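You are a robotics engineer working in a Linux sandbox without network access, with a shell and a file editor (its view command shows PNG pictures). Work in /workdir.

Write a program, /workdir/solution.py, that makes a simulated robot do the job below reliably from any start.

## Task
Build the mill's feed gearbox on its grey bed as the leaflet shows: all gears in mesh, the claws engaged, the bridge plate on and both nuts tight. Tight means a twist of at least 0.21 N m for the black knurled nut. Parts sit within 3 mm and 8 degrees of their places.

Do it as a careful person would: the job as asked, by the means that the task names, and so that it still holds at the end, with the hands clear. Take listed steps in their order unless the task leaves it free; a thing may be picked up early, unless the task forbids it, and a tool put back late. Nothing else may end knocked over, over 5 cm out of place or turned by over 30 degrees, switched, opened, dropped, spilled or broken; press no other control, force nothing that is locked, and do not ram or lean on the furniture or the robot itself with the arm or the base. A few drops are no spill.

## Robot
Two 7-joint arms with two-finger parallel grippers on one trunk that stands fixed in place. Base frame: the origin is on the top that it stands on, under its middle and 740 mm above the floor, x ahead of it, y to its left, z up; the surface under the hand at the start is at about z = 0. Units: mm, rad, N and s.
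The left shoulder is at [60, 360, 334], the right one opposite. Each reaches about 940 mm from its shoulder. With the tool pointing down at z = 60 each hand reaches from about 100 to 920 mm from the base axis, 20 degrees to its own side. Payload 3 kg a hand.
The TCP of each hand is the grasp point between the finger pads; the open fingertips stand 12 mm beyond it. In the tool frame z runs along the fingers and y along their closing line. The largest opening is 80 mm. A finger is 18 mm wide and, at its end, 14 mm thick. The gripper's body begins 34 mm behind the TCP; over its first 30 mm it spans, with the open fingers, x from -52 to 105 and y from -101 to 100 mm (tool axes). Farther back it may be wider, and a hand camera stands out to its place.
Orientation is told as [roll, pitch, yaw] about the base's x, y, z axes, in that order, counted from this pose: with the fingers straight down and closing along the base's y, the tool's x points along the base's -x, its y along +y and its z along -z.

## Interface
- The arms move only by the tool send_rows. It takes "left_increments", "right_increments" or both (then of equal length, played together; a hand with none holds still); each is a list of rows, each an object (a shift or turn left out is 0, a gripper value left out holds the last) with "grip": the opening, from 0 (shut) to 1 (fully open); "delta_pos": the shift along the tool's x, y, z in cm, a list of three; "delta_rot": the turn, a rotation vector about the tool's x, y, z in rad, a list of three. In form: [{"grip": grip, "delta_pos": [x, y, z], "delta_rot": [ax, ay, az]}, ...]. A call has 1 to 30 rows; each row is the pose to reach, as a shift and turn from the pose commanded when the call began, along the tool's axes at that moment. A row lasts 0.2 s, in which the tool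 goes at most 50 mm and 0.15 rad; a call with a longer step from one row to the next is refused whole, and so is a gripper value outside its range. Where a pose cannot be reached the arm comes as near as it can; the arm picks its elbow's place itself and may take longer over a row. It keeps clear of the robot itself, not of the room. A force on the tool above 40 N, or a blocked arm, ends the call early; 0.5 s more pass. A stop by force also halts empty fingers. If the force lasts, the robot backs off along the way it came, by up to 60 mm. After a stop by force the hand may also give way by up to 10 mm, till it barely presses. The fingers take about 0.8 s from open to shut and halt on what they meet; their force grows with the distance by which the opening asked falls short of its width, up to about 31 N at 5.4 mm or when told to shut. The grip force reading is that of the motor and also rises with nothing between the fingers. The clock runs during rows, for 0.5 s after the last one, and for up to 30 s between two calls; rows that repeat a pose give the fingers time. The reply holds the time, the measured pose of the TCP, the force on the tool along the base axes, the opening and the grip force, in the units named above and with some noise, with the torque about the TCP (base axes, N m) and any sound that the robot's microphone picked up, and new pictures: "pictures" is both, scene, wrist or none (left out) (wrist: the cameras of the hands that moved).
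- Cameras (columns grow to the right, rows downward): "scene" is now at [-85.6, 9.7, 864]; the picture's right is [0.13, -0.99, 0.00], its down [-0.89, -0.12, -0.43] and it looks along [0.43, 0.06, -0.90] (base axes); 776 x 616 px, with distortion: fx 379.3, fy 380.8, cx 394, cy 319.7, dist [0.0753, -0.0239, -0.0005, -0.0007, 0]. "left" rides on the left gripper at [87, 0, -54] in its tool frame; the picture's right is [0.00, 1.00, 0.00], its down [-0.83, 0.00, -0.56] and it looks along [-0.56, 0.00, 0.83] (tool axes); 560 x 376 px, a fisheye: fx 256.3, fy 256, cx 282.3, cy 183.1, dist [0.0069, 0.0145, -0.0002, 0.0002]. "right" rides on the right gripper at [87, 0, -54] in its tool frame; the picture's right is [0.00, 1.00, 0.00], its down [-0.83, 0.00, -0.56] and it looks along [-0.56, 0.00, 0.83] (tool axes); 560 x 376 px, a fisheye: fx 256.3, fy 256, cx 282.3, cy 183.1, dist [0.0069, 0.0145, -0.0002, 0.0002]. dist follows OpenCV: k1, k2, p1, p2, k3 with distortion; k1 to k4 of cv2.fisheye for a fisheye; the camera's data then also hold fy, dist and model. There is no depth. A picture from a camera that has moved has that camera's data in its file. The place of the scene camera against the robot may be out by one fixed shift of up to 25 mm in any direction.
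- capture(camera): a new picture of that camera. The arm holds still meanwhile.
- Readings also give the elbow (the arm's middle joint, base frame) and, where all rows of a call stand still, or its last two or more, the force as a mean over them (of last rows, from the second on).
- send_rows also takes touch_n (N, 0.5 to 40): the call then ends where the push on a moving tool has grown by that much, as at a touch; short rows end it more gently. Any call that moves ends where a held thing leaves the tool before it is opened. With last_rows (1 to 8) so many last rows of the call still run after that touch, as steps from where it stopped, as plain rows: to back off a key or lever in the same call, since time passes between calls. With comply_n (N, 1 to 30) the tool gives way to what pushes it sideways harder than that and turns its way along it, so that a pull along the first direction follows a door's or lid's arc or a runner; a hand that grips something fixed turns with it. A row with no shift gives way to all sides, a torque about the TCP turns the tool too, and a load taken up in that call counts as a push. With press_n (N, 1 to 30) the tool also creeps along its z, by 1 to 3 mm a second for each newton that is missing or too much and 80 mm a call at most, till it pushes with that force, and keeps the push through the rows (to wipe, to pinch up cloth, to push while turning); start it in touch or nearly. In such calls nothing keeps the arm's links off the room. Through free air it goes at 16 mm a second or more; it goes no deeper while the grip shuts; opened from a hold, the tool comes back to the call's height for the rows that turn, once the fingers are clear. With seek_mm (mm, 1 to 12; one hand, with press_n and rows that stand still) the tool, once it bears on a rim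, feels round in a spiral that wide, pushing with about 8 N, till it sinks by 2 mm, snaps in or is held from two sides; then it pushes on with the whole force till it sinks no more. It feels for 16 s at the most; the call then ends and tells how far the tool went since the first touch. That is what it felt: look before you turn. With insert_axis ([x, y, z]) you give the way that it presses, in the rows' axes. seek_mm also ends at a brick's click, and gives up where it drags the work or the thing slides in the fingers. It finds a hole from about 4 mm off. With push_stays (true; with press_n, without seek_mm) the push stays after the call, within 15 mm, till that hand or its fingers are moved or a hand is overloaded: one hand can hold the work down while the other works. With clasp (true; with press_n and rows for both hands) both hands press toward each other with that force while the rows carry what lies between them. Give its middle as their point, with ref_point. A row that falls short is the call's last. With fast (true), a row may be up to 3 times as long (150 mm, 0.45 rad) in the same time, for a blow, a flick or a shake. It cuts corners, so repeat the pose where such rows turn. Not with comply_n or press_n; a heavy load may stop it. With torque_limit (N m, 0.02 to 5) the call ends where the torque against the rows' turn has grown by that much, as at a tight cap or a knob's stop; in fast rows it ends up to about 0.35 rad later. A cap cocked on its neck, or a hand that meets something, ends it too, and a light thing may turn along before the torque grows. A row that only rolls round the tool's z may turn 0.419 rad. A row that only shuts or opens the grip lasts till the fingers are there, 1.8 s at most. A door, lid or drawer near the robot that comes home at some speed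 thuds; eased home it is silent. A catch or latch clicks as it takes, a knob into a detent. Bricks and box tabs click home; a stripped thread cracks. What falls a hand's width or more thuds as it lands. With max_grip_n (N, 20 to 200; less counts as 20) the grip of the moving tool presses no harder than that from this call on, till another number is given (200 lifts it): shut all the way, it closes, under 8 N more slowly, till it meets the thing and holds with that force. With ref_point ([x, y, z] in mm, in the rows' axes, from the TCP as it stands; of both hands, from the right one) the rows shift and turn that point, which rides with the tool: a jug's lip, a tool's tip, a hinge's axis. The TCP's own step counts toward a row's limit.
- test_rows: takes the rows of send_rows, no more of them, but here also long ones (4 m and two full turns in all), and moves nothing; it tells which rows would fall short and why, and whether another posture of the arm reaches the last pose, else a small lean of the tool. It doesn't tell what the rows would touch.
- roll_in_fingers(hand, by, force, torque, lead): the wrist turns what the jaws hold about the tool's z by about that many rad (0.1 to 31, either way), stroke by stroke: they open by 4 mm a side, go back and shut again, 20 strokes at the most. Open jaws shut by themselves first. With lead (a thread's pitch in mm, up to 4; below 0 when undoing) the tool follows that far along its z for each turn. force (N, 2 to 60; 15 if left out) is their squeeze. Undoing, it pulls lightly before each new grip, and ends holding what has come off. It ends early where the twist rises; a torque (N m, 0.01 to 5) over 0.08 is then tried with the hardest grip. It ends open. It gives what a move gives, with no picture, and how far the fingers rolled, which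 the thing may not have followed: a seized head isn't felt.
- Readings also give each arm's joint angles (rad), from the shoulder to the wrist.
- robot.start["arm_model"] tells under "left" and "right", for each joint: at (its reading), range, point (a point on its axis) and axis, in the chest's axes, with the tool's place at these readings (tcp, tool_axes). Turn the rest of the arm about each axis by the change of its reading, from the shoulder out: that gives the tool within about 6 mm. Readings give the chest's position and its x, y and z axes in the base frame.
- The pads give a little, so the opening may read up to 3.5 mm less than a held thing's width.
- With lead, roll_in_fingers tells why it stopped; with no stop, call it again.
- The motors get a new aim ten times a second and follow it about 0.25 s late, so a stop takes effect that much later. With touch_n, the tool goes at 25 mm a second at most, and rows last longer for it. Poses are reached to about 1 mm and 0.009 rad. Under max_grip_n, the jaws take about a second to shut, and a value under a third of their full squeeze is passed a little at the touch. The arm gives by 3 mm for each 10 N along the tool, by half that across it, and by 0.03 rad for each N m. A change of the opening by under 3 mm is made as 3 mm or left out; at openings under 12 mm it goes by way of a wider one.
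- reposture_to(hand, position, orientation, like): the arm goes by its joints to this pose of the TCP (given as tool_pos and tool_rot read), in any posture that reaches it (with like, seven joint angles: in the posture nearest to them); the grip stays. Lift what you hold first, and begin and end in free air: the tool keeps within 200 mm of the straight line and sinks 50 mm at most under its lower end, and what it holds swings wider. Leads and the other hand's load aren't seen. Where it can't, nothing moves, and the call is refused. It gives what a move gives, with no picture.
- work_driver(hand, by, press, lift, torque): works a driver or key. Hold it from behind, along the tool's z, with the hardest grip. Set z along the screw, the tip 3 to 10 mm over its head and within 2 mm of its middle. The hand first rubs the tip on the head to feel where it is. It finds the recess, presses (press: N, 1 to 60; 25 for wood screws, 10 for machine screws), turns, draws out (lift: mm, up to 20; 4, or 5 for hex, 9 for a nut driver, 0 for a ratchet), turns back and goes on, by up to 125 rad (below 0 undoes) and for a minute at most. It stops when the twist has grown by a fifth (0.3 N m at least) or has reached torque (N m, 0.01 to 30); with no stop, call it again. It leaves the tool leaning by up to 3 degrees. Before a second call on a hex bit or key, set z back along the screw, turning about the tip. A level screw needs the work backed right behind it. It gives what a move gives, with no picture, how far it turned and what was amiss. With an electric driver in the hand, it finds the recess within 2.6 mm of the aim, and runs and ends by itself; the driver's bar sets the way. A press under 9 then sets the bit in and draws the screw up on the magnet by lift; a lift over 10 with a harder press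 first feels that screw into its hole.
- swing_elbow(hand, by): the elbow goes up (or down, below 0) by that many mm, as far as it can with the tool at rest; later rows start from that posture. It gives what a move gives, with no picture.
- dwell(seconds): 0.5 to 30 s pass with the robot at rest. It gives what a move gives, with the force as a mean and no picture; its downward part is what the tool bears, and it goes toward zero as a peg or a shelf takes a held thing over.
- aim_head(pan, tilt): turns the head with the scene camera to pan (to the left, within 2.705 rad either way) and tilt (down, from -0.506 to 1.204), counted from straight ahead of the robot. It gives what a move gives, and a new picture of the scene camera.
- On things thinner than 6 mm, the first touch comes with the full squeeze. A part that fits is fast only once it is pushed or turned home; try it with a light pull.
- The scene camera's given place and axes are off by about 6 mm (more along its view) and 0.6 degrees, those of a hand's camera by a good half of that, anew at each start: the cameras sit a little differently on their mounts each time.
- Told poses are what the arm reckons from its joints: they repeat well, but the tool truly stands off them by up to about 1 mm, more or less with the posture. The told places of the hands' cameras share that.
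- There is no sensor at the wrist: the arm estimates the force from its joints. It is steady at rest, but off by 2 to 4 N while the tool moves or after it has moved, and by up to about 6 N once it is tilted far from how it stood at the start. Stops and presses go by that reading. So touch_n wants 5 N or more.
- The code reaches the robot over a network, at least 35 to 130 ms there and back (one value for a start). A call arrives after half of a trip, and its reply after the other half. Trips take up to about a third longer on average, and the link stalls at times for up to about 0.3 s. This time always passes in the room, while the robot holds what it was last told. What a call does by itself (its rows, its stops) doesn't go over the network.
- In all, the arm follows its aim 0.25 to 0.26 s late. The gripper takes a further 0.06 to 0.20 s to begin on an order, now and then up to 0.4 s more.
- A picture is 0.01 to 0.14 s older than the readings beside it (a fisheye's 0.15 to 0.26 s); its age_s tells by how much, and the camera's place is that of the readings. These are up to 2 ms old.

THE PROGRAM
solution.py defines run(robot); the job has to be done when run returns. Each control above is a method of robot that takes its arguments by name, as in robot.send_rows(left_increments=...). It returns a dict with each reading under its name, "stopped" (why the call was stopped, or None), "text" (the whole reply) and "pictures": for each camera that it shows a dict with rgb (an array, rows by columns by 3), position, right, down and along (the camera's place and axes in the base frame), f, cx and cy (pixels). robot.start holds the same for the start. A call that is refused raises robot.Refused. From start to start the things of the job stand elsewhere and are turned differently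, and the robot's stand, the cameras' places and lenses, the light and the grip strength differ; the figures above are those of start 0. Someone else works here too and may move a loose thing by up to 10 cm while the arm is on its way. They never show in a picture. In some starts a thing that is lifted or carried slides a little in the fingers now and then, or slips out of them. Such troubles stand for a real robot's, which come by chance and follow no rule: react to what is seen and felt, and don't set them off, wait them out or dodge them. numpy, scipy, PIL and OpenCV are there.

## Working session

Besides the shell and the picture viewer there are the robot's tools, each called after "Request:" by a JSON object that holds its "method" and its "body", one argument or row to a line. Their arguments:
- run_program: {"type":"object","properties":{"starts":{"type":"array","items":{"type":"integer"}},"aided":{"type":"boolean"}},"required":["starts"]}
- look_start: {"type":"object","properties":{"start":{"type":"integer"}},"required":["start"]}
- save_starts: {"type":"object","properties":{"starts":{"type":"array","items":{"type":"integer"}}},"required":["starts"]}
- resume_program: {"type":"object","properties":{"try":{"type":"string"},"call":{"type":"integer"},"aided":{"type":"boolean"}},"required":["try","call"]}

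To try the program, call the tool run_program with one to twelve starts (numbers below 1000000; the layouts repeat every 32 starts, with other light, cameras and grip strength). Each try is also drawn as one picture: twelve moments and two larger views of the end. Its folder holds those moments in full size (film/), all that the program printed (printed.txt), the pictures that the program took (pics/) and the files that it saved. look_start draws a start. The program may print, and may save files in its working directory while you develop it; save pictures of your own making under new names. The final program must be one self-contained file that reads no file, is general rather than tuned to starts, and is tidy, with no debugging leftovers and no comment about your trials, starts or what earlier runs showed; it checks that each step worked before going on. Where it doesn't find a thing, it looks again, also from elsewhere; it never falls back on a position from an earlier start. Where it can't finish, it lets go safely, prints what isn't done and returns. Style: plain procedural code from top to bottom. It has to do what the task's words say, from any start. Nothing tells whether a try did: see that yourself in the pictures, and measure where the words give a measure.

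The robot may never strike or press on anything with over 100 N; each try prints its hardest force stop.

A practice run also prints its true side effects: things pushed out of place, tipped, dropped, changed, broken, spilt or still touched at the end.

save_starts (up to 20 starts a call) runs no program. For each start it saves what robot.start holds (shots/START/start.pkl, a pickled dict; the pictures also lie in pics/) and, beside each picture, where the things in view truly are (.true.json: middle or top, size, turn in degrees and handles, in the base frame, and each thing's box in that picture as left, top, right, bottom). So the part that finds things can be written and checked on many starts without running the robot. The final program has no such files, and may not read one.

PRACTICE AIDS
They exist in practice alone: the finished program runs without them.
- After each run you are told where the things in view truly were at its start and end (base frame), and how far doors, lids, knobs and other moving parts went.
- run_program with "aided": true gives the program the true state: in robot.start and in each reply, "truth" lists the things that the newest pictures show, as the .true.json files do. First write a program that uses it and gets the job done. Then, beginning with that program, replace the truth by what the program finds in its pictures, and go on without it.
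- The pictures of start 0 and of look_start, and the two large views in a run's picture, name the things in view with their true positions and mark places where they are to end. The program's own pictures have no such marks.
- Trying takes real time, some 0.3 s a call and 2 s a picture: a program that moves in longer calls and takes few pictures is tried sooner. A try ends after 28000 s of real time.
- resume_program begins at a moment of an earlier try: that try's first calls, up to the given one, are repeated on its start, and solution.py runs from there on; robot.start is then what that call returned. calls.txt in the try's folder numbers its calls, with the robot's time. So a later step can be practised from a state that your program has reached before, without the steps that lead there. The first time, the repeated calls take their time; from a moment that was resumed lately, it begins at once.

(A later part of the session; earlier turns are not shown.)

```bash
cd /workdir; cat src/g_steps.py | head -330
```

```text
# ---------------------------------------------------------------- picking up

def make_grip(width, tilt, foot, later, spin=0., askew=0., risk=0.):
    """A grip tells the part's width, the hand's tilt, where the part's foot is in the tool's axes, the hand's tilt and
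    the part's lean when it is put down again, how far the part's yaw is ahead of the hand's once the fingers are shut,
    by how much the fingers turn the part as they shut, and a cost for how unsure it is."""
    return dict(width=width, tilt=tilt, foot=foot, later=later, spin=spin, askew=askew, risk=risk + 10 * abs(askew))


def least_height(tilt):
    """The height of the TCP at which the finger tips, the plug or the camera come close to what the part rests on."""
    sin, cos = np.sin(tilt), np.cos(tilt)
    return max(1.5 + 9 * abs(sin) + 12 * cos, 5 + 52 * sin - 44 * cos, 5 - 106 * sin - 42 * cos)


def standing_grips(thing, tilt):
    """Tilted fingers reach as far down as straight ones. A tall part can also be taken by its very top,
    and the plate anywhere near its middle."""
    kind, sin, cos = thing['kind'], abs(np.sin(tilt)), np.cos(tilt)
    holds = [(width, height, 0.) for width, height, steepest in THINGS[kind]['grips'] if abs(tilt) <= steepest]
    if height_of(kind) > 40 and abs(tilt) < .4:
        holds.append((holds[0][0], height_of(kind) + 3, 12.))
    shifts = [(offset, spin) for offset in np.arange(-60., 61., 20.) for spin in (0., np.pi)] if kind == 'plate' else [(0., 0.)]
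    return [make_grip(width, tilt, tool_axes(0., tilt).T @ (offset - max(12 * sin - 9 * cos, 0), 0.,
                                                            -max(height + 9 * sin + 12 * cos - 12, least_height(tilt))),
                      (tilt, 0.), spin, risk=risk + .08 * abs(offset))
            for width, height, risk in holds for offset, spin in shifts]


def lying_grips(thing, tilt):
    """A part that lies or leans is taken by its sides or its ends, if need be askew. Where the hand can tilt far enough,
    as with its camera dipped toward the part's top, it stands the part up; else it lays it flat elsewhere."""
    shape, lean, length = THINGS[thing['kind']], thing['lean'], height_of(thing['kind'])
    girth, height, _ = max(shape['grips'])
    height, flat = min(height, length - 4), np.pi / 2 - shape['lying'][1]
    sides = [(girth, length, along, way) for along in {height, max(height - 25, length / 2)} for way in (0., np.pi)]
    ends = [(length, girth, length / 2, way) for way in (-np.pi / 2, np.pi / 2) if lean == flat]
    holds = [(width, along, spin, askew, tilt, flat) for width, across, along, spin in sides + ends
             for askew in (0., .3, -.3, .6, -.6) if abs(askew) < .6 * np.arctan2(across, width) and (lean > 1 or not askew)]
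    holds += [(girth, height, spin, 0., hand_tilt, 0.) for hand_tilt in (tilt, *(() if tilt else DIPS)) for spin in (0., np.pi)]
    grips = []
    for width, along, spin, askew, hand_tilt, later_lean in holds:
        line, yaw = axes_of(thing)[:, 2], thing['yaw'] - spin + askew
        axes, later_tilt = tool_axes(yaw, hand_tilt), hand_tilt + np.cos(spin) * (later_lean - lean)
        lift = max(least_height(hand_tilt) - shape['lying'][0] - along * line[2], max(shell(thing['kind']))[0] - 28, 0)
        back = abs(np.sin(spin)) * (12 * np.sin(hand_tilt) + 9 * np.cos(hand_tilt) - 8)
        foot = axes.T @ -(along * line + lift * UP + back * heading(yaw))
        if lift < 11 + 2 * abs(hand_tilt) and -.45 < later_tilt < 1.4 and min(foot[2], foot[2] + length * line @ axes[:, 2]) > -30:
            grips.append(make_grip(width, hand_tilt, foot, (later_tilt, later_lean), spin, askew, .08 * abs(foot[0])))
    return grips


def upturned_grips(thing, tilt):
    """A steeply tilted hand can tip a part that is upside down onto its side; else it can only put it elsewhere."""
    radius, bottom, top = max(shell(thing['kind']))
    height = height_of(thing['kind'])
    foot = (-max(12 * np.sin(tilt) - 9 * np.cos(tilt), 0), 0., height - max(height - (bottom + top) / 2 + 3, least_height(tilt)))
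    later = (max(tilt - np.pi / 2, -.4 - radius / 130), np.pi / 2) if tilt > .8 else (tilt, np.pi)
    return [make_grip(2 * radius - .5, tilt, tool_axes(0., tilt).T @ foot, later)]


def grips_for(thing, tilt):
    """All grips in that tilt, with the fingers' opening and a name.
    Where the hand cannot choose its yaw, the fingers may come down barely opened."""
    grips = (lying_grips if is_lying(thing) else upturned_grips if thing['lean'] else standing_grips)(thing, tilt)
    rooms = (FINGER_ROOM, NARROW_ROOM) if has_direction(thing) else (FINGER_ROOM,)
    return [dict(grip, opening=grip['width'] / np.cos(grip['askew']) + 18 * np.tan(abs(grip['askew'])) + room,
                 risk=grip['risk'] + 6 * (room < FINGER_ROOM), name=(grip['tilt'], grip['spin'], grip['askew'], grip['width'] + room, round(grip['foot'][0])))
            for grip in grips for room in rooms]


def has_direction(thing):
    return thing['kind'] == 'plate' or is_lying(thing)


def ways_to_part(hand, points, thing, grip):
    yaws = [thing['yaw'] - grip['spin'] + grip['askew']] if has_direction(thing) else ALL_YAWS
    return ways_to(hand, points, thing['place'], grip['foot'], grip['opening'], grip['tilt'], yaws)


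def ways_to_seat(hand, points, step, grip):
    (kind, along, seat), (tilt, lean) = step, grip['later']
    if lean or (abs(tilt) > .4 and kind == 'nut') or (step, hand, tilt) in S['unreached']:
        return []
    yaws = [S['bed'][hand][2] - grip['spin']] if kind == 'plate' else ALL_YAWS
    return ways_to(hand, points, on_bed(hand, along, seat), grip['foot'], grip['width'] + RELEASE_ROOM, tilt, yaws)


def best_plan(step, parts, after=()):
    """The easiest way to get one of these parts for a step, now or after other steps,
    as (cost, part, hand, grip, whether it can go straight to its seat)."""
    choices = [(hand, thing, obstacles(hand, thing, after)) for hand in S['hands'] for thing in parts]
    plans = []
    for tilt in TILTS:
        for hand, thing, points in choices:
            for grip in grips_for(thing, tilt):
                at_part = [] if (hand, grip['name']) in thing['failed'] else ways_to_part(hand, points, thing, grip)
                if at_part:
                    at_seat = ways_to_seat(hand, points, step, grip)
                    cost = at_part[0][0] + grip['risk'] + sum(5 + 10 * (name[1] == grip['spin']) for _, name in thing['failed'])
                    cost += min(at_seat[0][0], DETOUR_COST) / 2 if at_seat else DETOUR_COST * (1 + grip['later'][1])
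                    plans.append((cost, thing, hand, grip, bool(at_seat)))
        if plans and min(plan[0] for plan in plans) < .5 * DETOUR_COST + 14 * abs(tilt):
            break
    return min(plans, key=lambda plan: plan[0], default=None)


def aim_at(thing, hand, grip):
    """Goes to a part, measures it and brings the hand right over it. Returns the TCP's place in that grip,
    or None where the way is barred or the part is not as was thought."""
    planned = dict(thing)
    if not come_over(hand, ways_to_part(hand, obstacles(hand, thing), thing, grip)):
        return thing['failed'].add((hand, grip['name']))
    set_opening(hand, grip['opening'] or 40.)
    D['tag'] = 'high_' + thing['kind'][:5]; D['info'] = dict(thing)  #DBG
    follow_moves(look(hand))
    if apart(thing['place'], planned['place']) > 12:
        return None
    move(hand, at_height(S['aim'][hand][0], min(top_of(thing) + (100 if thing['kind'] == 'plate' else 45), APPROACH_HEIGHT)))
    D['tag'] = 'low_' + thing['kind'][:5]; D['info'] = dict(thing)  #DBG
    if not measure(look(hand), thing):
        failed = thing['failed'] | {(hand, grip['name'])}
        find_again(thing)
        if apart(thing['place'], planned['place']) < 12:
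            thing['failed'] = failed
        return None
    if abs(wrap(thing['yaw'] - planned['yaw'])) > .3:
        return None
    axes = turn(UP, thing['yaw'] - planned['yaw']) @ S['aim'][hand][1]
    grasp = thing['place'] - axes @ grip['foot']
    move(hand, at_height(grasp, S['aim'][hand][0][2]), axes)
    return grasp


def close_on(hand, grasp, top, grip):
    """Lowers the open fingers round a part, a little to one side where they touch something, and shuts them."""
    for shift in (0., .9, -.9, 1.8, -1.8):
        goal = grasp + shift * S['aim'][hand][1][:, 1]
        move(hand, at_height(goal, max(top + 17, BED_TOP + 16, grasp[2] + 4)))
        arrived = move(hand, goal, step=3., touch_n=8) or pose(hand)[0][2] < grasp[2] + 2
        if not arrived: log('   TOUCHED', shift, pose(hand)[0] - grasp, bool(S['reading']['stopped']))  #DBG
        if arrived:
            set_opening(hand, 0.)
            log('   grip', hand, 'width', opening(hand), pose(hand)[0] - grasp)  #DBG
            return grip['width'] - 5 < opening(hand) < grip['width'] + 2.5
        if not S['reading']['stopped']:
            break
        move(hand, at_height(pose(hand)[0], pose(hand)[0][2] + 4))
    return False


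def pick(thing, hand, grip):
    """Takes a part. Tells whether the hand holds it."""
    grasp = aim_at(thing, hand, grip)
    if grasp is None:
        return False
    if close_on(hand, grasp, top_of(thing), grip):
        pos, axes = pose(hand)
        foot = axes.T @ (thing['place'] - pos)
        foot[1] = 0. if grip['askew'] else grip['foot'][1]
        S['held'] = dict(grip, thing=thing, hand=hand, width=opening(hand), foot=foot, points=(cloud(thing)[::7] - pos) @ axes)
    else:
        log('   PICK FAILED', pose(hand)[0] - grasp, S['reading']['stopped'], opening(hand))  #DBG
        thing['failed'].add((hand, grip['name']))
        empty = opening(hand) < 3
        set_opening(hand, grip['opening'])
        if empty:
            find_again(thing)
    rise(hand)
    return bool(S['held'])


# ---------------------------------------------------------------- dragging

def foot_under_tips(kind, tilt, offset=0.):
    """Where a part's foot is in the tool's axes when the finger tips rest on its top, that far from its middle."""
    return (-9 * np.sign(tilt), 0., 12.) - tool_axes(0., tilt).T @ (offset, 0., height_of(kind))


def dragging_grips(thing, tilt):
    """The shut finger tips rest on the top of a low part, at its middle or near its rim."""
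    kind = thing['kind']
    holds = ([(0., spin) for spin in ALL_YAWS[::6]] if kind == 'plate' else
             [(offset, 0.) for offset in {0., np.sign(tilt) * (THINGS[kind]['body'][-1][0] - 4)}])
    return [dict(make_grip(0., tilt, foot_under_tips(kind, tilt, offset), None, spin), opening=0., name=('drag', spin, tilt, offset))
            for offset, spin in holds]


def best_drag(step, thing, hand, points, pos, axes):
    """The shift, free for the part and for the hand in that pose, after which the part is easiest to take, or None."""
    home, edge = thing['place'], cloud(thing)[::5, :2]
    tree, shifts = KDTree(np.vstack([cloud(other) for other in others_than(thing)] + [S['clutter']])[:, :2]), []
    for direction in RING[::3]:
        for distance in np.arange(5., 61., 5.):
            shift = distance * direction
            if tree.query(edge + shift[:2])[0].min() < 4 or gaps(points, pos + shift, axes, 0.).min() <= 0 or not posture(hand, pos + shift, axes):
                break
            if distance in (15, 30, 60):
                thing['place'] = home + shift
                plan = best_plan(step, [thing])
                shifts += [(plan[0] + distance / 10, shift)] if plan else []
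    thing['place'] = home
    return min(shifts, key=lambda entry: entry[0], default=(0., None))[1]


def drag(step, thing):
    """Slides a low part that no grip fits to a place where one does. Tells whether there was a way to try."""
    if thing['lean'] or height_of(thing['kind']) > 25:
        return False
    for tilt, hand in [(tilt, hand) for tilt in TILTS for hand in S['hands']]:
        points = obstacles(hand, thing)
        for grip in dragging_grips(thing, tilt):
            ways = [] if (hand, grip['name']) in thing['failed'] else ways_to_part(hand, points, thing, grip)
            if not ways or best_drag(step, thing, hand, points, *ways[0][1:]) is None:
                continue
            log('DRAG', thing['kind'], thing['place'], hand, grip['name'], 'cost %.1f' % ways[0][0], 't', S['reading']['t'])  #DBG
            spot = aim_at(thing, hand, grip)
            shift = None if spot is None else best_drag(step, thing, hand, points, spot, S['aim'][hand][1])
            if shift is not None:
                set_opening(hand, 0.)
                move(hand, spot + 15 * UP)
                move(hand, spot - 4 * UP, step=1., touch_n=6)
                log('   on top', pose(hand)[0] - spot, S['reading'][hand + '_wrist_force'], 'shift', shift)  #DBG
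                pressed = pose(hand)[0] - 2.5 * UP
                move(hand, pressed, rest=1)
                log('   pressed', pose(hand)[0] - spot, S['reading'][hand + '_wrist_force'])  #DBG
                move(hand, pressed + shift, step=3.)
                log('   dragged', pose(hand)[0] - spot, S['reading'][hand + '_wrist_force'], lost_truth(thing))  #DBG
                thing['place'] = thing['place'] + at_height(pose(hand)[0] - spot, 0.)
                find_again(thing)
            elif spot is not None:
                thing['failed'].add((hand, grip['name']))
            return True
    return False


# ---------------------------------------------------------------- putting down

def let_go(hand):
    width, S['held'] = S['held']['width'], None
    set_opening(hand, width + RELEASE_ROOM)
    rise(hand)


def free_places(hand, thing, points, yaws):
    """Where a part can lie on the open mat, as (place, yaw), the roomiest and handiest first."""
    places = floor_grid((400, S['bed'][hand][1]), 160, 420, 20.).reshape(-1, 3)
    reach = {arm: np.linalg.norm(places - at_height(shoulder(arm), 0), axis=1) for arm in S['hands']}
    awkward = sum(np.maximum(np.abs(distance - 510) - 170, 0) * (1. if arm == hand else .2) for arm, distance in reach.items())
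    tree, found = KDTree(points[:, :2]), []
    for yaw in yaws:
        edge = cloud(dict(thing, place=np.zeros(3), yaw=yaw))[::11]
        room = tree.query((places[:, None] + edge)[..., :2], distance_upper_bound=70.)[0].min(1)
        cost = np.maximum(70 - room, 0) + awkward + .03 * np.linalg.norm(places - S['aim'][hand][0], axis=1)
        found += [(cost[index], places[index], yaw) for index in np.flatnonzero(room > 12)]
    return [(place, yaw) for _, place, yaw in sorted(found, key=lambda entry: entry[0])]


def can_be_stood_up(hand, points, thing):
    return any(ways_to_part(hand, points, thing, grip) for grip in grips_for(thing, 0.) if not grip['later'][1])


def put_down(hand):
    """Puts the held part on a free place of the mat; one that is to lie, so that it can be stood up from there."""
    held = S['held']
    thing, foot, (tilt, lean) = held['thing'], held['foot'], held['later']
    resting = dict(thing, lean=lean)
    rest = posed(thing, np.zeros(3), 0., lean)['place'][2] if lean else 0.
    z = max(least_height(tilt) - 2 + (tool_axes(0., tilt) @ foot)[2], rest)
    yaws = ALL_YAWS[::2] if thing['kind'] == 'plate' else np.pi + np.arange(-1.3, 1.4, .65) if is_lying(resting) else [0.]
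    points, tries = obstacles(hand, thing, STEPS[:-3]), 0
    for place, yaw in free_places(hand, resting, points, yaws)[:400]:
        ways = ways_to(hand, points, at_height(place, z), foot, held['width'] + FINGER_ROOM + 10, tilt,
                       [yaw - held['spin']] if has_direction(resting) else ALL_YAWS)
        if not ways or ways[0][0] > DETOUR_COST:
            continue
        if is_lying(resting) and not can_be_stood_up(hand, points, dict(resting, place=at_height(place, rest), yaw=yaw)):
            continue
        if come_over(hand, ways):
            carry(hand, foot, at_height(place, z + 20))
            lower(hand, foot, place, z - (3 if z == rest else 0), 1.)
            thing.update(place=at_height(place_of(hand, foot), rest), yaw=yaw, lean=lean, failed=set())
            log('   put down', thing['kind'], thing['place'], 'yaw %.2f lean %.2f cost %.1f' % (yaw, lean, ways[0][0]), 'z', z)  #DBG
            return let_go(hand)
        tries += 1
        if tries == 4:
            break
    raise Stuck('no free place to put the %s down' % thing['kind'])


# ---------------------------------------------------------------- setting in

def entry_height(step):
    kind, along, _ = step
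    return BED_TOP if kind == 'axle' else STUD_TOP if kind == 'plate' or along in STUD_PLACES else AXLE_TOP


def feel_for_hole(hand):
    """Feels round in a spiral till the held part sinks. Returns where its foot then is."""
    down = S['aim'][hand][1].T @ -UP
    move(hand, rest=4, press_n=9, seek_mm=4, insert_axis=down.tolist())
    log('   SEEK', place_of(hand, S['held']['foot']), S['reading']['t'], S['reading']['stopped'])  #DBG
    return place_of(hand, S['held']['foot'])


def can_turn(hand, points, place, axes):
    """Whether the hand has room and a posture with the held part at that place and these axes."""
    pos = place - axes @ S['held']['foot']
    return bool(posture(hand, pos, axes)) and gaps(points, pos, axes, S['held']['width'] + RELEASE_ROOM).min() > 0


def slide_on(hand, step):
    """Lowers the held part, feeling for its hole where it meets a rim and turning it where teeth or claws meet end on.
    Tells whether it is far enough on to be let go; one that has slid down in the fingers seems a little high."""
    kind, along, seat = step
    goal, foot, axes = on_bed(hand, along, seat), S['held']['foot'], S['aim'][hand][1]
    points, (lowest, highest, angles) = obstacles(hand, S['held']['thing']), TURNS.get(kind, (0., 0., ()))
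    turns = [turn(UP, angle) @ axes for angle in angles if can_turn(hand, points, goal, turn(UP, angle) @ axes)]
    carry(hand, foot, at_height(goal, entry_height(step) + 12))
    felt_at = []
    while True:
        z = lower(hand, foot, goal, seat - 1.5)
        high, vain = z > seat + MOST_SLIDE, sum(abs(height - z) < 2 for height in felt_at)
        if turns and (lowest < z - seat < highest or high and vain):
            carry(hand, foot, at_height(goal, z + 3))
            carry(hand, foot, at_height(goal, z + 3), turns.pop(0))
        elif high and vain < 2 and len(felt_at) < 4:
            felt_at.append(z)
            goal = feel_for_hole(hand)
            carry(hand, foot, goal + UP)
```

```bash
cd /workdir; cat src/g_steps.py | tail -n +331
```

```text
        else:
            return not high or z < entry_height(step) - 12


def free_turn(hand, step, way):
    """How far the hand can turn that way about the upright with a nut."""
    pos, axes = S['aim'][hand]
    points, angles = obstacles(hand, S['held']['thing']), []
    for angle in way * np.arange(.25, 1.51, .25):
        if not can_turn(hand, points, on_bed(hand, *step[1:]), turn(UP, angle) @ axes):
            break
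        angles.append(angle)
    while angles and not can_reach(hand, *[(pos, turn(UP, angle) @ axes) for angle in angles]):
        angles.pop()
    return angles[-1] if angles else 0.


def stroke(hand, axes):
    """Turns the nut till the hand has these axes, following the thread down."""
    pos, before = S['aim'][hand]
    move(hand, pos - wrap(yaw_of(before) - yaw_of(axes)) * THREAD_PITCH / (2 * np.pi) * UP, axes)
    log('   stroke %.2f' % wrap(yaw_of(before) - yaw_of(pose(hand)[1])), pose(hand)[0], (S['reading']['stopped'] or '')[:40], S['reading'][hand + '_wrist_force'], S['reading'][hand + '_torque'], S['reading'][hand + '_grasp_force'])  #DBG


def start_nut(hand, step, first, last):
    """Sets the held nut on its stud, turns it once and pulls lightly to feel whether the thread has caught."""
    goal, foot = on_bed(hand, step[1], STUD_TOP + 10), S['held']['foot']
    for _ in range(4):
        carry(hand, foot, goal)
        carry(hand, foot, goal, first)
        if lower(hand, foot, goal, STUD_TOP - 4, 1.) > STUD_TOP + 1:
            goal = at_height(feel_for_hole(hand), goal[2])
        stroke(hand, last)
        pos = pose(hand)[0]
        caught = not move(hand, pos + 6 * UP, step=.7, touch_n=10)
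        log('   pull', caught, pose(hand)[0] - pos, S['reading'][hand + '_wrist_force'])  #DBG
        if caught:
            move(hand, pos)
            return True
    return False


def tighten(hand, sweep):
    """Turns on in small steps, and counts how often the fingers are forced apart over a corner of the knurl.
    A free nut follows them; only a tight one makes them slip, at a twist of 0.3 to 0.5 N m."""
    slips, narrowest, (pos, first) = 0, opening(hand), S['aim'][hand]
    widths = []  #DBG
    for angle in np.arange(.09, sweep, .09):
        move(hand, pos, turn(UP, -angle) @ first)
        widths.append(opening(hand))  #DBG
        if opening(hand) > narrowest + .4:
            slips, narrowest = slips + 1, opening(hand)
        narrowest = min(narrowest, opening(hand))
    log('   tighten', slips, widths)  #DBG
    return slips


def screw_on(hand, step):
    """Runs the held nut down, stroke by stroke, and tightens it. Tells whether its thread caught."""
    _, along, seat = step
    foot = S['held']['foot']
    carry(hand, foot, on_bed(hand, along, STUD_TOP + 10))
    first, last = (turn(UP, free_turn(hand, step, way)) @ S['aim'][hand][1] for way in (1, -1))
    sweep = wrap(yaw_of(first) - yaw_of(last))
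    if sweep < .7 or not start_nut(hand, step, first, last):
        return False
    place, slips = place_of(hand, foot), 0
    for turned in np.arange(sweep, 60., sweep):
        z = STUD_TOP - 1 - turned * THREAD_PITCH / (2 * np.pi)
        set_opening(hand, S['held']['width'] + RELEASE_ROOM)
        carry(hand, foot, at_height(place, max(z, seat)), first)
        move(hand, width=0., rest=4, max_grip_n=NUT_GRIP)
        if z > seat + .3:
            stroke(hand, last)
        else:
            slips += tighten(hand, sweep)
        if slips >= 4:
            log('   turned %.1f' % turned, slips)  #DBG
            break
    move(hand, rest=1, max_grip_n=200)
    if slips < 4:
        let_go(hand)
        raise Stuck('the nut does not get tight')
    return True


def height_on_pin(hand, thing, step):
    """Looks at a step's pin from close by. Returns the height of the part's foot on it, or None if it is not there."""
    kind, along, seat = step
    middle, reach = (seat + entry_height(step)) / 2, (entry_height(step) - seat) / 2 + 2
    over = on_bed(hand, along, max(seat + height_of(kind) + 35, STUD_TOP + 30))
    if not come_over(hand, ways_to(hand, obstacles(hand, thing), over, np.zeros(3), 80., .2, ALL_YAWS)):
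        return None
    move(hand, over, width=80., rest=2)
    D['tag'] = 'pin_' + kind[:5]; D['info'] = dict(thing)  #DBG
    view = look(hand)
    trial = dict(thing, place=on_bed(hand, along, middle), yaw=0., lean=0.)
    trial['place'], score = fit_edges([view], trial, [UP], reach)
    inner, outer, top = THINGS[kind]['face']
    face = sample(likeness(view, THINGS[kind]['colour']), project(view, trial['place'] + top * UP + (inner + outer) / 2 * RING))
    log('   ON PIN', kind, trial['place'], '%.2f %.2f' % (score, face.mean()), tr(over, kind))  #DBG
    return trial['place'][2] if score > .45 and face.mean() > .1 else None


def feel_height(hand, thing, step, likely):
    """Sets the finger tips on a part, astride its pin. Returns the height of its foot, or the likely one where the hand has no room."""
    kind, along, seat = step
    goal, points = on_bed(hand, along, seat), obstacles(hand, thing)
    width = sum(radius for radius, _ in THINGS[kind]['rims'][-2:])
    for tilt in TILTS:
        foot = foot_under_tips(kind, tilt)
        if come_over(hand, ways_to(hand, points, goal, foot, width, tilt, ALL_YAWS)):
            set_opening(hand, width)
            carry(hand, foot, at_height(goal, entry_height(step) + 4))
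            z = lower(hand, foot, goal, seat - 1.5)
            log('   FELT', kind, 'tilt', tilt, '%.1f' % (z - seat), 'likely %.1f' % (likely - seat))  #DBG
            rise(hand)
            return z
    return likely


def note_on_pin(hand, thing, step, z):
    """A part that is not home is to be taken again."""
    _, along, seat = step
    loose = z > seat + 2.5
    thing.update(place=on_bed(hand, along, z if loose else seat), yaw=S['bed'][hand][2], lean=0., loose=loose)


def settle(hand, thing, step):
    """Looks and feels whether a part that was lost over its pin has fallen home."""
    z = height_on_pin(hand, thing, step)
    if z is None:
        find_again(thing)
    else:
        note_on_pin(hand, thing, step, STUD_TOP - 1 if thing['kind'] == 'nut' else feel_height(hand, thing, step, z))


def set_in(hand, step):
    """Takes the held part to its place, brings it home and lets go; a gear, or a part that seemed high, is then felt
    from above. Where it can't, the part is still held."""
    held, (kind, _, seat) = S['held'], step
    thing = held['thing']
    if not come_over(hand, ways_to_seat(hand, obstacles(hand, thing), step, held)):
        return S['unreached'].add((step, hand, held['later'][0]))
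    if D['aided']: D['tag'] = 'held_' + step[0][:5]; D['info'] = dict(S['held']); look(hand); held_error(hand)  #DBG
    if not (screw_on if kind == 'nut' else slide_on)(hand, step):
        return rise(hand)
    z = place_of(hand, held['foot'])[2]
    let_go(hand)
    doubtful = kind not in ('plate', 'nut') and (kind in TURNS or z > seat + 2)
    note_on_pin(hand, thing, step, feel_height(hand, thing, step, z) if doubtful else seat)


# ---------------------------------------------------------------- the job

def loose_parts(kind):
    return [thing for thing in S['things'] if thing['kind'] == kind and thing['loose']]


def fetch(step, parts, aside=False):
    """Makes one try at one of these parts: it goes to its seat, or to a handier place. One that has gone astray
    comes first, since it may be in the way. Tells whether the step is done."""
    astray = [thing for thing in parts if thing['lean'] or thing['place'][2] > STAND_FLOOR]
    plan = best_plan(step, astray) or best_plan(step, parts)
    if plan is None:
        if not any(drag(step, thing) for thing in parts):
            plan_afresh(step, parts)
        return False
    cost, thing, hand, grip, direct = plan
    log(step, hand, grip['name'], thing['place'], 'lean %.2f' % thing['lean'], 'cost %.1f' % cost, direct, 't', S['reading']['t'])  #DBG
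    fallen = thing['lean'] > 0
    try:
        if not pick(thing, hand, grip) and is_on_pin(thing):
            settle(hand, thing, step)
        if S['held'] and direct and not aside:
            set_in(hand, step)
        if S['held']:
            put_down(hand)
            if fallen:
                find_again(thing)
    except Dropped:
        place, S['held'] = place_of(hand, S['held']['foot']), None
        log('DROPPED', thing['kind'], place, S['reading']['t'], S['reading']['stopped'])  #DBG
        thing.update(place=at_height(place, 0.), lean=0., failed=set())
        set_opening(hand, grip['width'] + RELEASE_ROOM)
        rise(hand)
        if apart(place, on_bed(hand, step[1])) < 25 and thing['kind'] != 'plate':
            settle(hand, thing, step)
        else:
            find_again(thing)
    return not thing['loose']


def plan_afresh(step, parts):
    """Forgets the ways that failed with these parts, to try them once more."""
    if not any(thing['failed'] for thing in parts):
        raise Stuck('no way to take the ' + step[0])
    for thing in parts:
        thing['failed'] = set()
    S['unreached'].clear()


def make_room():
    """Moves those parts to an open place that the growing gearbox would keep the hand from."""
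    last_steps = {step[0]: number for number, step in enumerate(STEPS) if step[0] != 'axle'}
    for kind, number in last_steps.items():
        for thing in loose_parts(kind):
            for _ in range(20):
                later = best_plan(STEPS[number], [thing], STEPS[:number])
                if not later or later[0] > 1.5 * DETOUR_COST: log('later', kind, thing['place'], later and later[0])  #DBG
                if later and later[0] < 1.5 * DETOUR_COST:
                    break
                if best_plan(STEPS[number], [thing]):
                    fetch(STEPS[number], [thing], aside=True)
                elif not drag(STEPS[number], thing):
                    break


def clear_hands():
    hand = S['working']
    if S['held']:
        try:
            put_down(hand)
        except (Stuck, Dropped):
            if S['held']:
                lower(hand, np.zeros(3), pose(hand)[0], 14.)
                let_go(hand)
    if hand:
        withdraw(hand)
        rise(hand, 280.)


def begin(robot):
    S.clear()
    S.update(robot=robot, reading=robot.start, model=robot.start['arm_model'], chest=np.array(robot.start['chest position']),
             mount={hand: MOUNT for hand in HANDS}, mat={}, bed={}, views=[], things=[], working=None,
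             hands=[], clutter=np.zeros((0, 3)), held=None, unreached=set())
    S['aim'] = {hand: pose(hand) for hand in HANDS}


def run(robot):
    begin(robot)
    D['aided'] = 'truth' in robot.start and D['held']  #DBG
    to_do = list(STEPS)
    try:
        survey()
        take_stock()
        map_clutter()
        save('survey')  #DBG
        while to_do:
            if len(STEPS) - len(to_do) in (0, len(AXLE_PLACES)):
                make_room()
            if not any(fetch(to_do[0], loose_parts(to_do[0][0])) for _ in range(40)):
                raise Stuck('the %s could not be set in' % to_do[0][0])
            to_do.pop(0)
            save('step%d' % (len(STEPS) - len(to_do)))  #DBG
        print('The gearbox is built.')
    except (Stuck, robot.Refused) as trouble:
        print('Stopped: %s. Not done: %s.' % (trouble, ', '.join(kind for kind, _, _ in to_do)))
    clear_hands()
```

```bash
cd /workdir; cat src/f_refind.py; cat src/z_t9.py; cat src/y_dbg.py; cat tmp/g.sh
```

```text
# ---------------------------------------------------------------- keeping track of the parts

def shift_thing(thing, place, yaw):
    spin = wrap(yaw - thing['yaw'], np.pi)
    if thing['kind'] == 'stand':
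        for axle in S['things']:
            if axle['kind'] == 'axle' and axle['loose'] and axle['place'][2] == STAND_FLOOR:
                axle.update(place=place + turn(UP, spin) @ (axle['place'] - thing['place']), failed=set())
    thing.update(place=place, yaw=thing['yaw'] + spin, failed=set())


def follow_moves(view):
    """Takes note of loose things near the hand that no longer stand where they stood."""
    for thing in S['things']:
        if not thing['loose'] or thing['lean'] or thing['place'][2] > 0 or apart(thing['place'], camera_place(view)[0]) > 270:
            continue
        others, grid = [other for other in others_than(thing) if other['kind'] != 'axle'], floor_grid(thing['place'], 130, 130, 2.)
        here = best_spot([view], thing['kind'], grid, others, thing['place'])
        if here[0] < .25 and all(shows(view, thing['place'] + z * UP, 15.) for z in (10., height_of(thing['kind']))):
            score, place, yaw = best_spot([view], thing['kind'], grid, others)
            log('   gone', thing['kind'], thing['place'], '%.2f' % here[0], '-> %.2f' % score, place, 'err %.1f' % terr(thing, S['reading'].get('truth')))  #DBG
            if score > max(.33, 2 * here[0]):
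                log('   MOVED', thing['kind'], 'err %.1f' % terr(dict(thing, place=place), S['reading'].get('truth')))  #DBG
                shift_thing(thing, place, yaw)


def posed(thing, middle, yaw, lean):
    """A copy of a round thing in that attitude, resting on the level of that point with its middle over it."""
    copy = dict(thing, place=np.zeros(3), yaw=yaw, lean=lean)
    rest = THINGS[thing['kind']]['lying'][0] if is_lying(copy) else height_of(thing['kind']) if lean else 0.
    return dict(copy, place=middle + at_height(-middle_of(copy), rest))


def silhouette(view, thing):
    mask = np.zeros(view['open'].shape, np.float32)
    pieces = [cloud(thing)] if is_flat(thing['kind']) else [
        thing['place'] + np.vstack([radius * RING + z * UP for z in ends]) @ axes_of(thing).T for radius, *ends in shell(thing['kind'])]
    for points in pieces:
        cv2.fillConvexPoly(mask, cv2.convexHull(np.int32(project(view, points) * 4)), 1, shift=2)
    return mask


def evidence_of(view, thing):
    """How much each pixel looks like this part, and whether it counts: flat things are a background, others hide it."""
    coloured = np.minimum(2 * likeness(view, THINGS[thing['kind']]['colour']), 1)
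    evidence, weight = np.maximum(coloured, .6 - 1.2 * likeness(view, 'mat')), view['open'].copy()
    for other in others_than(thing):
        covered = cv2.dilate(silhouette(view, other), np.ones((5, 5))) > 0
        if is_flat(other['kind']):
            evidence[covered] = (coloured * (1 - likeness(view, THINGS[other['kind']]['colour'])))[covered]
        else:
            weight[covered] = 0
    return evidence, weight


def shape_scores(view, evidence, weight, thing, shifts):
    """How well the pixels that look like a part fill its silhouette, and no more, with the part shifted by each of these."""
    inside = silhouette(view, thing)
    wider = cv2.dilate(inside, np.ones((9, 9)))
    x, y, width, height = cv2.boundingRect(np.uint8(wider))
    if min(width, height) < 10:
        return np.zeros(len(shifts))
    middle = project(view, middle_of(thing)[None])
    corners = project(view, middle_of(thing) + shifts) - middle + (x, y)
    means = []
    for mask in (inside, wider - inside):
        mask = mask[y:y + height, x:x + width]
        total, seen = (sample(cv2.matchTemplate(image, mask, cv2.TM_CCORR), corners) for image in (evidence * weight, weight))
        means.append(total / np.maximum(seen, .5 * mask.sum() + 1))
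    return means[0] - means[1]


def fit_attitude(view, thing, reach=6.):
    """Fits a round thing's place, and its yaw if it lies, to its edges. Returns the fitted copy and its score."""
    place, score = fit_edges([view], thing, LEVEL, reach)
    best = dict(thing, place=place)
    for step in (.12, .04) if is_lying(thing) else ():
        middle = middle_of(best)
        for yaw in best['yaw'] + step * np.array([-2, -1, 1, 2]):
            trial = dict(best, yaw=yaw)
            trial['place'] = trial['place'] + middle - middle_of(trial)
            place, trial_score = fit_edges([view], trial, LEVEL, 1.)
            if trial_score > score:
                best, score = dict(trial, place=place), trial_score
    return best, score


def floor_under(points):
    return np.max([(thing['place'][2] + height_of(thing['kind'])) * footprint(thing, points, 0.)
                   for thing in S['things'] if is_flat(thing['kind'])], 0)


def identify(views, thing, near, reach):
    """How a round part lies within reach of this point, as a score and a fitted copy."""
    shape, around = THINGS[thing['kind']], floor_grid((0, 0), reach, reach, 2.).reshape(-1, 3)
    groups = [[(0., 0.)], [(yaw, np.pi / 2 - shape['lying'][1]) for yaw in ALL_YAWS[6:18]]]
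    if not shape.get('reversible'):
        groups += [[(0., np.pi)], [(yaw + np.pi, lean) for yaw, lean in groups[1]]]
    seen, fits = [(view, *evidence_of(view, thing)) for view in views], []
    floors = floor_under(near + around)
    for floor in np.unique(floors):
        shifts = around[floors == floor]
        for group in groups:
            trials = []
            for yaw, lean in group:
                trial = posed(thing, at_height(near, floor), yaw, lean)
                scores = np.mean([shape_scores(*sight, trial, shifts) for sight in seen], 0)
                trials.append((scores.max(), dict(trial, place=trial['place'] + shifts[scores.argmax()])))
            filled, trial = max(trials, key=lambda entry: entry[0])
            fitted = [fit_attitude(view, trial) for view in views]
            spread = np.ptp([middle_of(fit) for fit, _ in fitted], axis=0).max()
            edges = [(score - .3) * len(outline(fit, camera_place(view)[0])[0]) / 120 for view, (fit, score) in zip(views, fitted)]
            fits.append((filled + np.mean(edges) - .015 * spread - .035 * trial['lean'], fitted[-1][0]))
            log('      try lean %.2f yaw %.2f floor %.0f' % (trial['lean'], trial['yaw'], floor), middle_of(fitted[-1][0]), 'filled %.2f' % filled, np.array([score for _, score in fitted]), np.array(edges), 'spread %.1f' % spread, '=> %.2f' % fits[-1][0])  #DBG
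    return max(fits, key=lambda entry: entry[0])


def straight_edges(view, centre):
    """For each straight edge near a point, the ray to its middle and the normal of the plane in which the camera sees it."""
    eye, axes = camera_place(view)
    colours = sample(view['colours'], project(view, centre + floor_grid((0, 0), 90, 90, .5) @ axes.T))
    edges = []
    for channel in cv2.split(np.uint8(np.clip(110 + colours * (110, 330, 330), 0, 255))):
        lines = cv2.createLineSegmentDetector(quant=1.).detect(channel)[0]
        for ends in [] if lines is None else lines.reshape(-1, 2, 2):
            rays = centre - eye + (ends[:, ::-1] / 2 - 90) @ axes[:, :2].T
            if apart(*ends) > 30:
                edges.append((rays.mean(0), unit(np.cross(*rays))))
    return edges


def axle_lines(views, near):
    """Every line, as a point and a direction, on which an axle near this point would show one of the edges in both views."""
    (eye, _), (other_eye, _) = map(camera_place, views)
    edges, other_edges = (straight_edges(view, near + 35 * UP) for view in views)
    lines = []
    for ray, normal in edges:
        for _, other_normal in other_edges:
            line = np.cross(normal, other_normal)
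            point = eye + ray * ((other_eye - eye) @ other_normal) / (ray @ other_normal)
            if np.linalg.norm(line) > .25 and abs(unit(line)[2]) > .17 and apart(point, near) < 70 and -10 < point[2] < 105:
                lines += [(point + np.linalg.solve([normal, other_normal, line], (side, other_side, 0.)), unit(line * line[2]))
                          for side in (-5., 5.) for other_side in (-5., 5.)]
    return lines


def find_raised_axle(views, axle, near):
    """An axle that stands or leans mirrors the mat, so it is known by its edges alone. Returns a score and a fitted copy."""
    lines = axle_lines(views, near)
    if not lines:
        return 0., axle
    points, directions = np.array(lines)[:, None].transpose(2, 0, 1, 3)
    points, sides = points + np.arange(-72., 73., 2.)[:, None] * directions, []
    for view in views:
        across, free = unit(np.cross(directions, points - camera_place(view)[0])), dict(view, open=evidence_of(view, axle)[1])
        for side in (across, -across):
            strength = np.cumsum(edge_strength(free, project(view, points + 4.4 * side), project(view, points + 5.6 * side)), 1)
            sides.append((strength[:, 36:] - strength[:, :-36]) / 36)
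    feet = points[:, :-36] - directions
    scores = np.sqrt(np.min(sides, 0) * np.mean(sides, 0)) * (np.abs(feet[..., 2] - 15) < 17)
    fits = []
    for index in np.argsort(-scores.max(1))[:6]:
        line = directions[index, 0]
        trial = dict(axle, place=feet[index, scores[index].argmax()], yaw=bearing(line), lean=np.arccos(line[2]))
        trials = [(trial, [line], 8.)]
        if trial['lean'] < .17:
            middle = middle_of(trial)
            trials = [(dict(axle, place=at_height(middle, floor), lean=0.), LEVEL, 3.) for floor in (floor_under(middle), STAND_FLOOR)]
        for trial, *search in trials:
            place, score = fit_edges(views, trial, *search)
            fits.append((scores[index].max() + score - (.33 if trial['lean'] else .19), dict(trial, place=place)))
    return max(fits, key=lambda fit: fit[0])


def likely_places(views, thing):
    """Places that now look like a part of that kind and did not at first, the likeliest first."""
    kind, home = thing['kind'], at_height(thing['place'], 0.)
    grid = floor_grid((270, S['bed'][S['working']][1]), 420, KIT_REACH + 340, 3.)
    size = max(min(max(shell(kind))[0], 14.), 6.)
    total, weight = np.zeros((2,) + grid.shape[:2], np.float32)
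    for view in views:
        evidence, counts = evidence_of(view, thing)
        pixels = project(view, grid + size * UP)
        share = sample(counts, pixels) * np.float32(400 / np.maximum(np.linalg.norm(grid - camera_place(view)[0], axis=2), 300)) ** 6
        total += share * sample(evidence, pixels)
        weight += share
    radius = np.linalg.norm(floor_grid((0, 0), 51, 51, 3.), axis=2)
    now = total / (weight + .05)
    scores = mean_over(now, radius < size) - mean_over(now, (radius > 36) & (radius < 51))
    before = cv2.dilate(1 - np.minimum(2 * mosaic(S['views'], 'mat', grid, 4.), 1), np.ones((3, 3)))
    for first in S['stock']:
        before[footprint(first, grid, 10 + height_of(first['kind']) / 2)] = 0
    scores -= .7 * mean_over(before, radius < size) + np.linalg.norm(grid - home, axis=2) / 2500
    D['map'] = (now, before, scores)  #DBG
    return [place for score, place, _ in peaks(scores, grid, 3, 45.) if score > .12]


def look_closely(place):
    """Up to two close pictures of a place from different sides."""
    views = []
    for hand in sorted(S['hands'], key=lambda hand: abs(apart(place, shoulder(hand)) - 480) - 100 * (hand == S['working'])):
        points = obstacles(hand, None)
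        for tilt in (0., .35, .7):
            ways = ways_to(hand, points, place, tool_axes(0., tilt).T @ (-50 * np.sin(tilt), 0., -105.), 90., tilt, ALL_YAWS)
            for _ in range(2):
                ways = [way for way in ways if all(abs(wrap(yaw_of(way[2]) - yaw_of(view['axes']))) > 1. for view in views)]
                if come_over(hand, ways):
                    move(hand, at_height(S['aim'][hand][0], 105.), width=80., rest=2)
                    views.append(look(hand))
                if len(views) == 2:
                    return views
    return views


def look_about(point):
    hand, views = S['working'], []
    line = point - shoulder(hand)
    for inward in (0., -.35, .35):
        if travel(hand, *around_shoulder(hand, SIDE[hand] * bearing(line) + inward, np.clip(np.hypot(*line[:2]) + 40, 380, 600), 260., .4)):
            views.append(look(hand))
    return views


def find_plate(views, plate):
    score, place, yaw = best_spot(views, 'plate', floor_grid(plate['place'], 260, 260, 2.), others_than(plate))
    log('   PLATE', score, place, yaw, lost_truth(plate))  #DBG
    if score > .4:
        plate.update(place=place, yaw=yaw, failed=set())
    return score > .4


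def examine(views, thing, near, least_score):
    """How a part is placed near this point, as a fitted copy, or None where it does not show clearly enough."""
    fits = [identify(views, thing, near, 46.)]
    if apart(middle_of(fits[0][1]), near) > 25:
        fits = [identify(views, thing, at_height(middle_of(fits[0][1]), 0.), 20.)]
    if thing['kind'] == 'axle' and len(views) == 2:
        fits.append(find_raised_axle(views, thing, near))
    for score, found in fits: log('   CANDIDATE', thing['kind'], near, '%.2f' % score, middle_of(found), 'lean %.2f yaw %.2f' % (found['lean'], found['yaw']), 'truly', lost_truth(thing))  #DBG
    clear = [(fit_edges(views, found, LEVEL, 2.)[1] - .15 * rank, found) for rank, (score, found) in enumerate(fits) if score > least_score]
    return max(clear, key=lambda fit: fit[0], default=(0., None))[1]


def find_again(thing):
    """Looks for a part that is not as it was: at its last place, close by and all over the bench,
    and then once more for a fainter likeness."""
    rise(S['working'])
    set_opening(S['working'], 80.)
    for stage, least_score in [(stage, least_score) for least_score in (.55, .32) for stage in range(3)]:
        D['tag'] = 'search_' + thing['kind'][:5]; D['info'] = dict(thing)  #DBG
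        views = [] if stage == 0 else look_about(thing['place']) if stage == 1 else look_over_bench()
        if thing['kind'] == 'plate':
            if views and find_plate(views, thing):
                return
            continue
        for place in likely_places(views, thing) if views else [at_height(middle_of(thing), 0.)]:
            D['tag'] = 'close_' + thing['kind'][:5]; D['info'] = dict(thing, near=place)  #DBG
            close = look_closely(place)
            found = close and examine(close, thing, place, least_score)
            if found:
                return thing.update(found, failed=set())
    raise Stuck('the %s was not found again' % thing['kind'])


def measure(view, thing):
    """Measures a part's place closely, unless it sits on a pin. Tells whether it is there."""
    if thing['kind'] == 'plate':
        return fit_plate(view, thing)
    if is_on_pin(thing):
        return True
    found, score = fit_attitude(view, thing, 11. if thing['lean'] else 6.)
    log('   fit', thing['kind'], found['place'], 'moved', found['place'] - thing['place'], '%.2f' % (found['yaw'] - thing['yaw']), 'score %.2f' % score, 'truth %.1f' % terr(found, S['reading'].get('truth')))  #DBG
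    if score < .4 or (thing['place'][2] == 0 and identify([view], thing, thing['place'], 14.)[1]['lean']):
        return False
    thing.update(found)
    return True




_call = call
def call(name, **arguments):
    before = {h: np.array(S['reading'][h + '_joint angles']) for h in HANDS}
    reply = _call(name, **arguments)
    if name in ('reposture_to', 'send_rows'):
        r = S['robot'].capture(camera='scene')
        h = arguments.get('hand') or ('left' if 'left_increments' in arguments else 'right')
        log(name, h, pose(h)[0], before[h], np.array(reply[h + '_joint angles']), reply['t'], [t['centre'] for t in r.get('truth') or [] if 'gearbox leaflet' in t['name']])
    return reply
def run(robot):
    begin(robot)
    aim = S['aim']
    restore(robot, '049_start122/step2')
    S['aim'] = aim
    plan = best_plan(STEPS[2], loose_parts('axle'))
    aim_at(*plan[1:4])
np.set_printoptions(precision=2, suppress=True, linewidth=200)
D = dict(n=0, tag='v', truth={}, log=None, held=False, aided=False)
def log(*a):
    if D['log'] is None: D['log'] = open('log.txt', 'w')
    print(*a, file=D['log'], flush=True)
def keep(hand, picture):
    r = S['reading']
    for t in r.get('truth') or []:
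        D['truth'][(t['name'], *t['centre'][:2])] = t
    pickle.dump(dict(pic=picture, truth=r.get('truth'), pose=pose(hand), hand=hand, mount=S['mount'][hand], bed=S['bed'].get(hand), info=D.get('info'),
                     things=S['things'], mat=S['mat'].get(hand),
                     r={k: v for k, v in r.items() if k not in ('pictures', 'truth')}), open(f"v{D['n']:03d}_{D['tag']}.pkl", 'wb'))
    D['n'] += 1


NM={'flanged bush':'bush','short spacer':'spacer','blue pillar':'pillar','black knurled nut':'nut','bridge plate':'plate','steel axle':'axle','axle stand':'stand'}
def terr(thing, T=None):
    T = T or D['truth'].values()
    return min([apart(middle_of(thing), t['centre']) for t in T if NM.get(t['name'], t['name']) == thing['kind']] or [-1])
def save(name):
    log('SAVE', name, 't', S['reading']['t'])
    pickle.dump({k: v for k, v in S.items() if k not in ('robot', 'views', 'reading')}, open(name + '.state', 'wb'))
def restore(robot, path):
    S.update(pickle.load(open('/workdir/runs/' + path + '.state', 'rb')), robot=robot, reading=robot.start, views=[])


def tr(goal, kind):
    return [(t['centre'],t['foot_top_z'],t['tilt'],t['yaw']) for t in S['reading'].get('truth') or [] if apart(t['centre'],goal)<12 and NM.get(t['name'],t['name'])==kind]
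def held_error(hand):
    kind=S['held']['thing']['kind']; pos,axes=pose(hand)
    T=[t for t in S['reading'].get('truth') or [] if NM.get(t['name'],t['name'])==kind and np.linalg.norm(t['centre']-pos)<90]
    if T:
        e=turn(UP,yaw_of(axes)).T@(T[0]['centre']-place_of(hand,S['held']['foot'])-UP*height_of(kind)/2)
        log('   SLID' if np.abs(e).max()>1.8 or T[0]['tilt']>1.5 and kind!='steel gear' else '   held',kind,e,'tilt',T[0]['tilt'],'width %.1f'%(opening(hand)-S['held']['width']))


def lost_truth(thing):
    known = [o for o in others_than(thing) if o['kind'] == thing['kind']]
    return [(t['centre'], t['tilt']) for t in S['reading'].get('truth') or [] if NM.get(t['name'], t['name']) == thing['kind'] and all(apart(t['centre'], middle_of(o)) > 8 for o in known)]


for d in "$@"; do echo == $d; grep -E "LET FALL|DROPPED|CANDIDATE|FAILED|MOVED|put down|refused|ON PIN|turned|STOP|DRAG|dragged|SOUND|SLID|PLATE|lean [1-9].* cost" $d/log.txt | grep -v "it sank and bears" | sed 's/; the commanded pose.*//; s/stopped in row [0-9]* ([a-z]* hand)://; s/1\.5707963267948966/1.57/; s/3\.141592653589793/3.14/; s/  */ /g' | cut -c1-170 | head -${N:-40}; done
```

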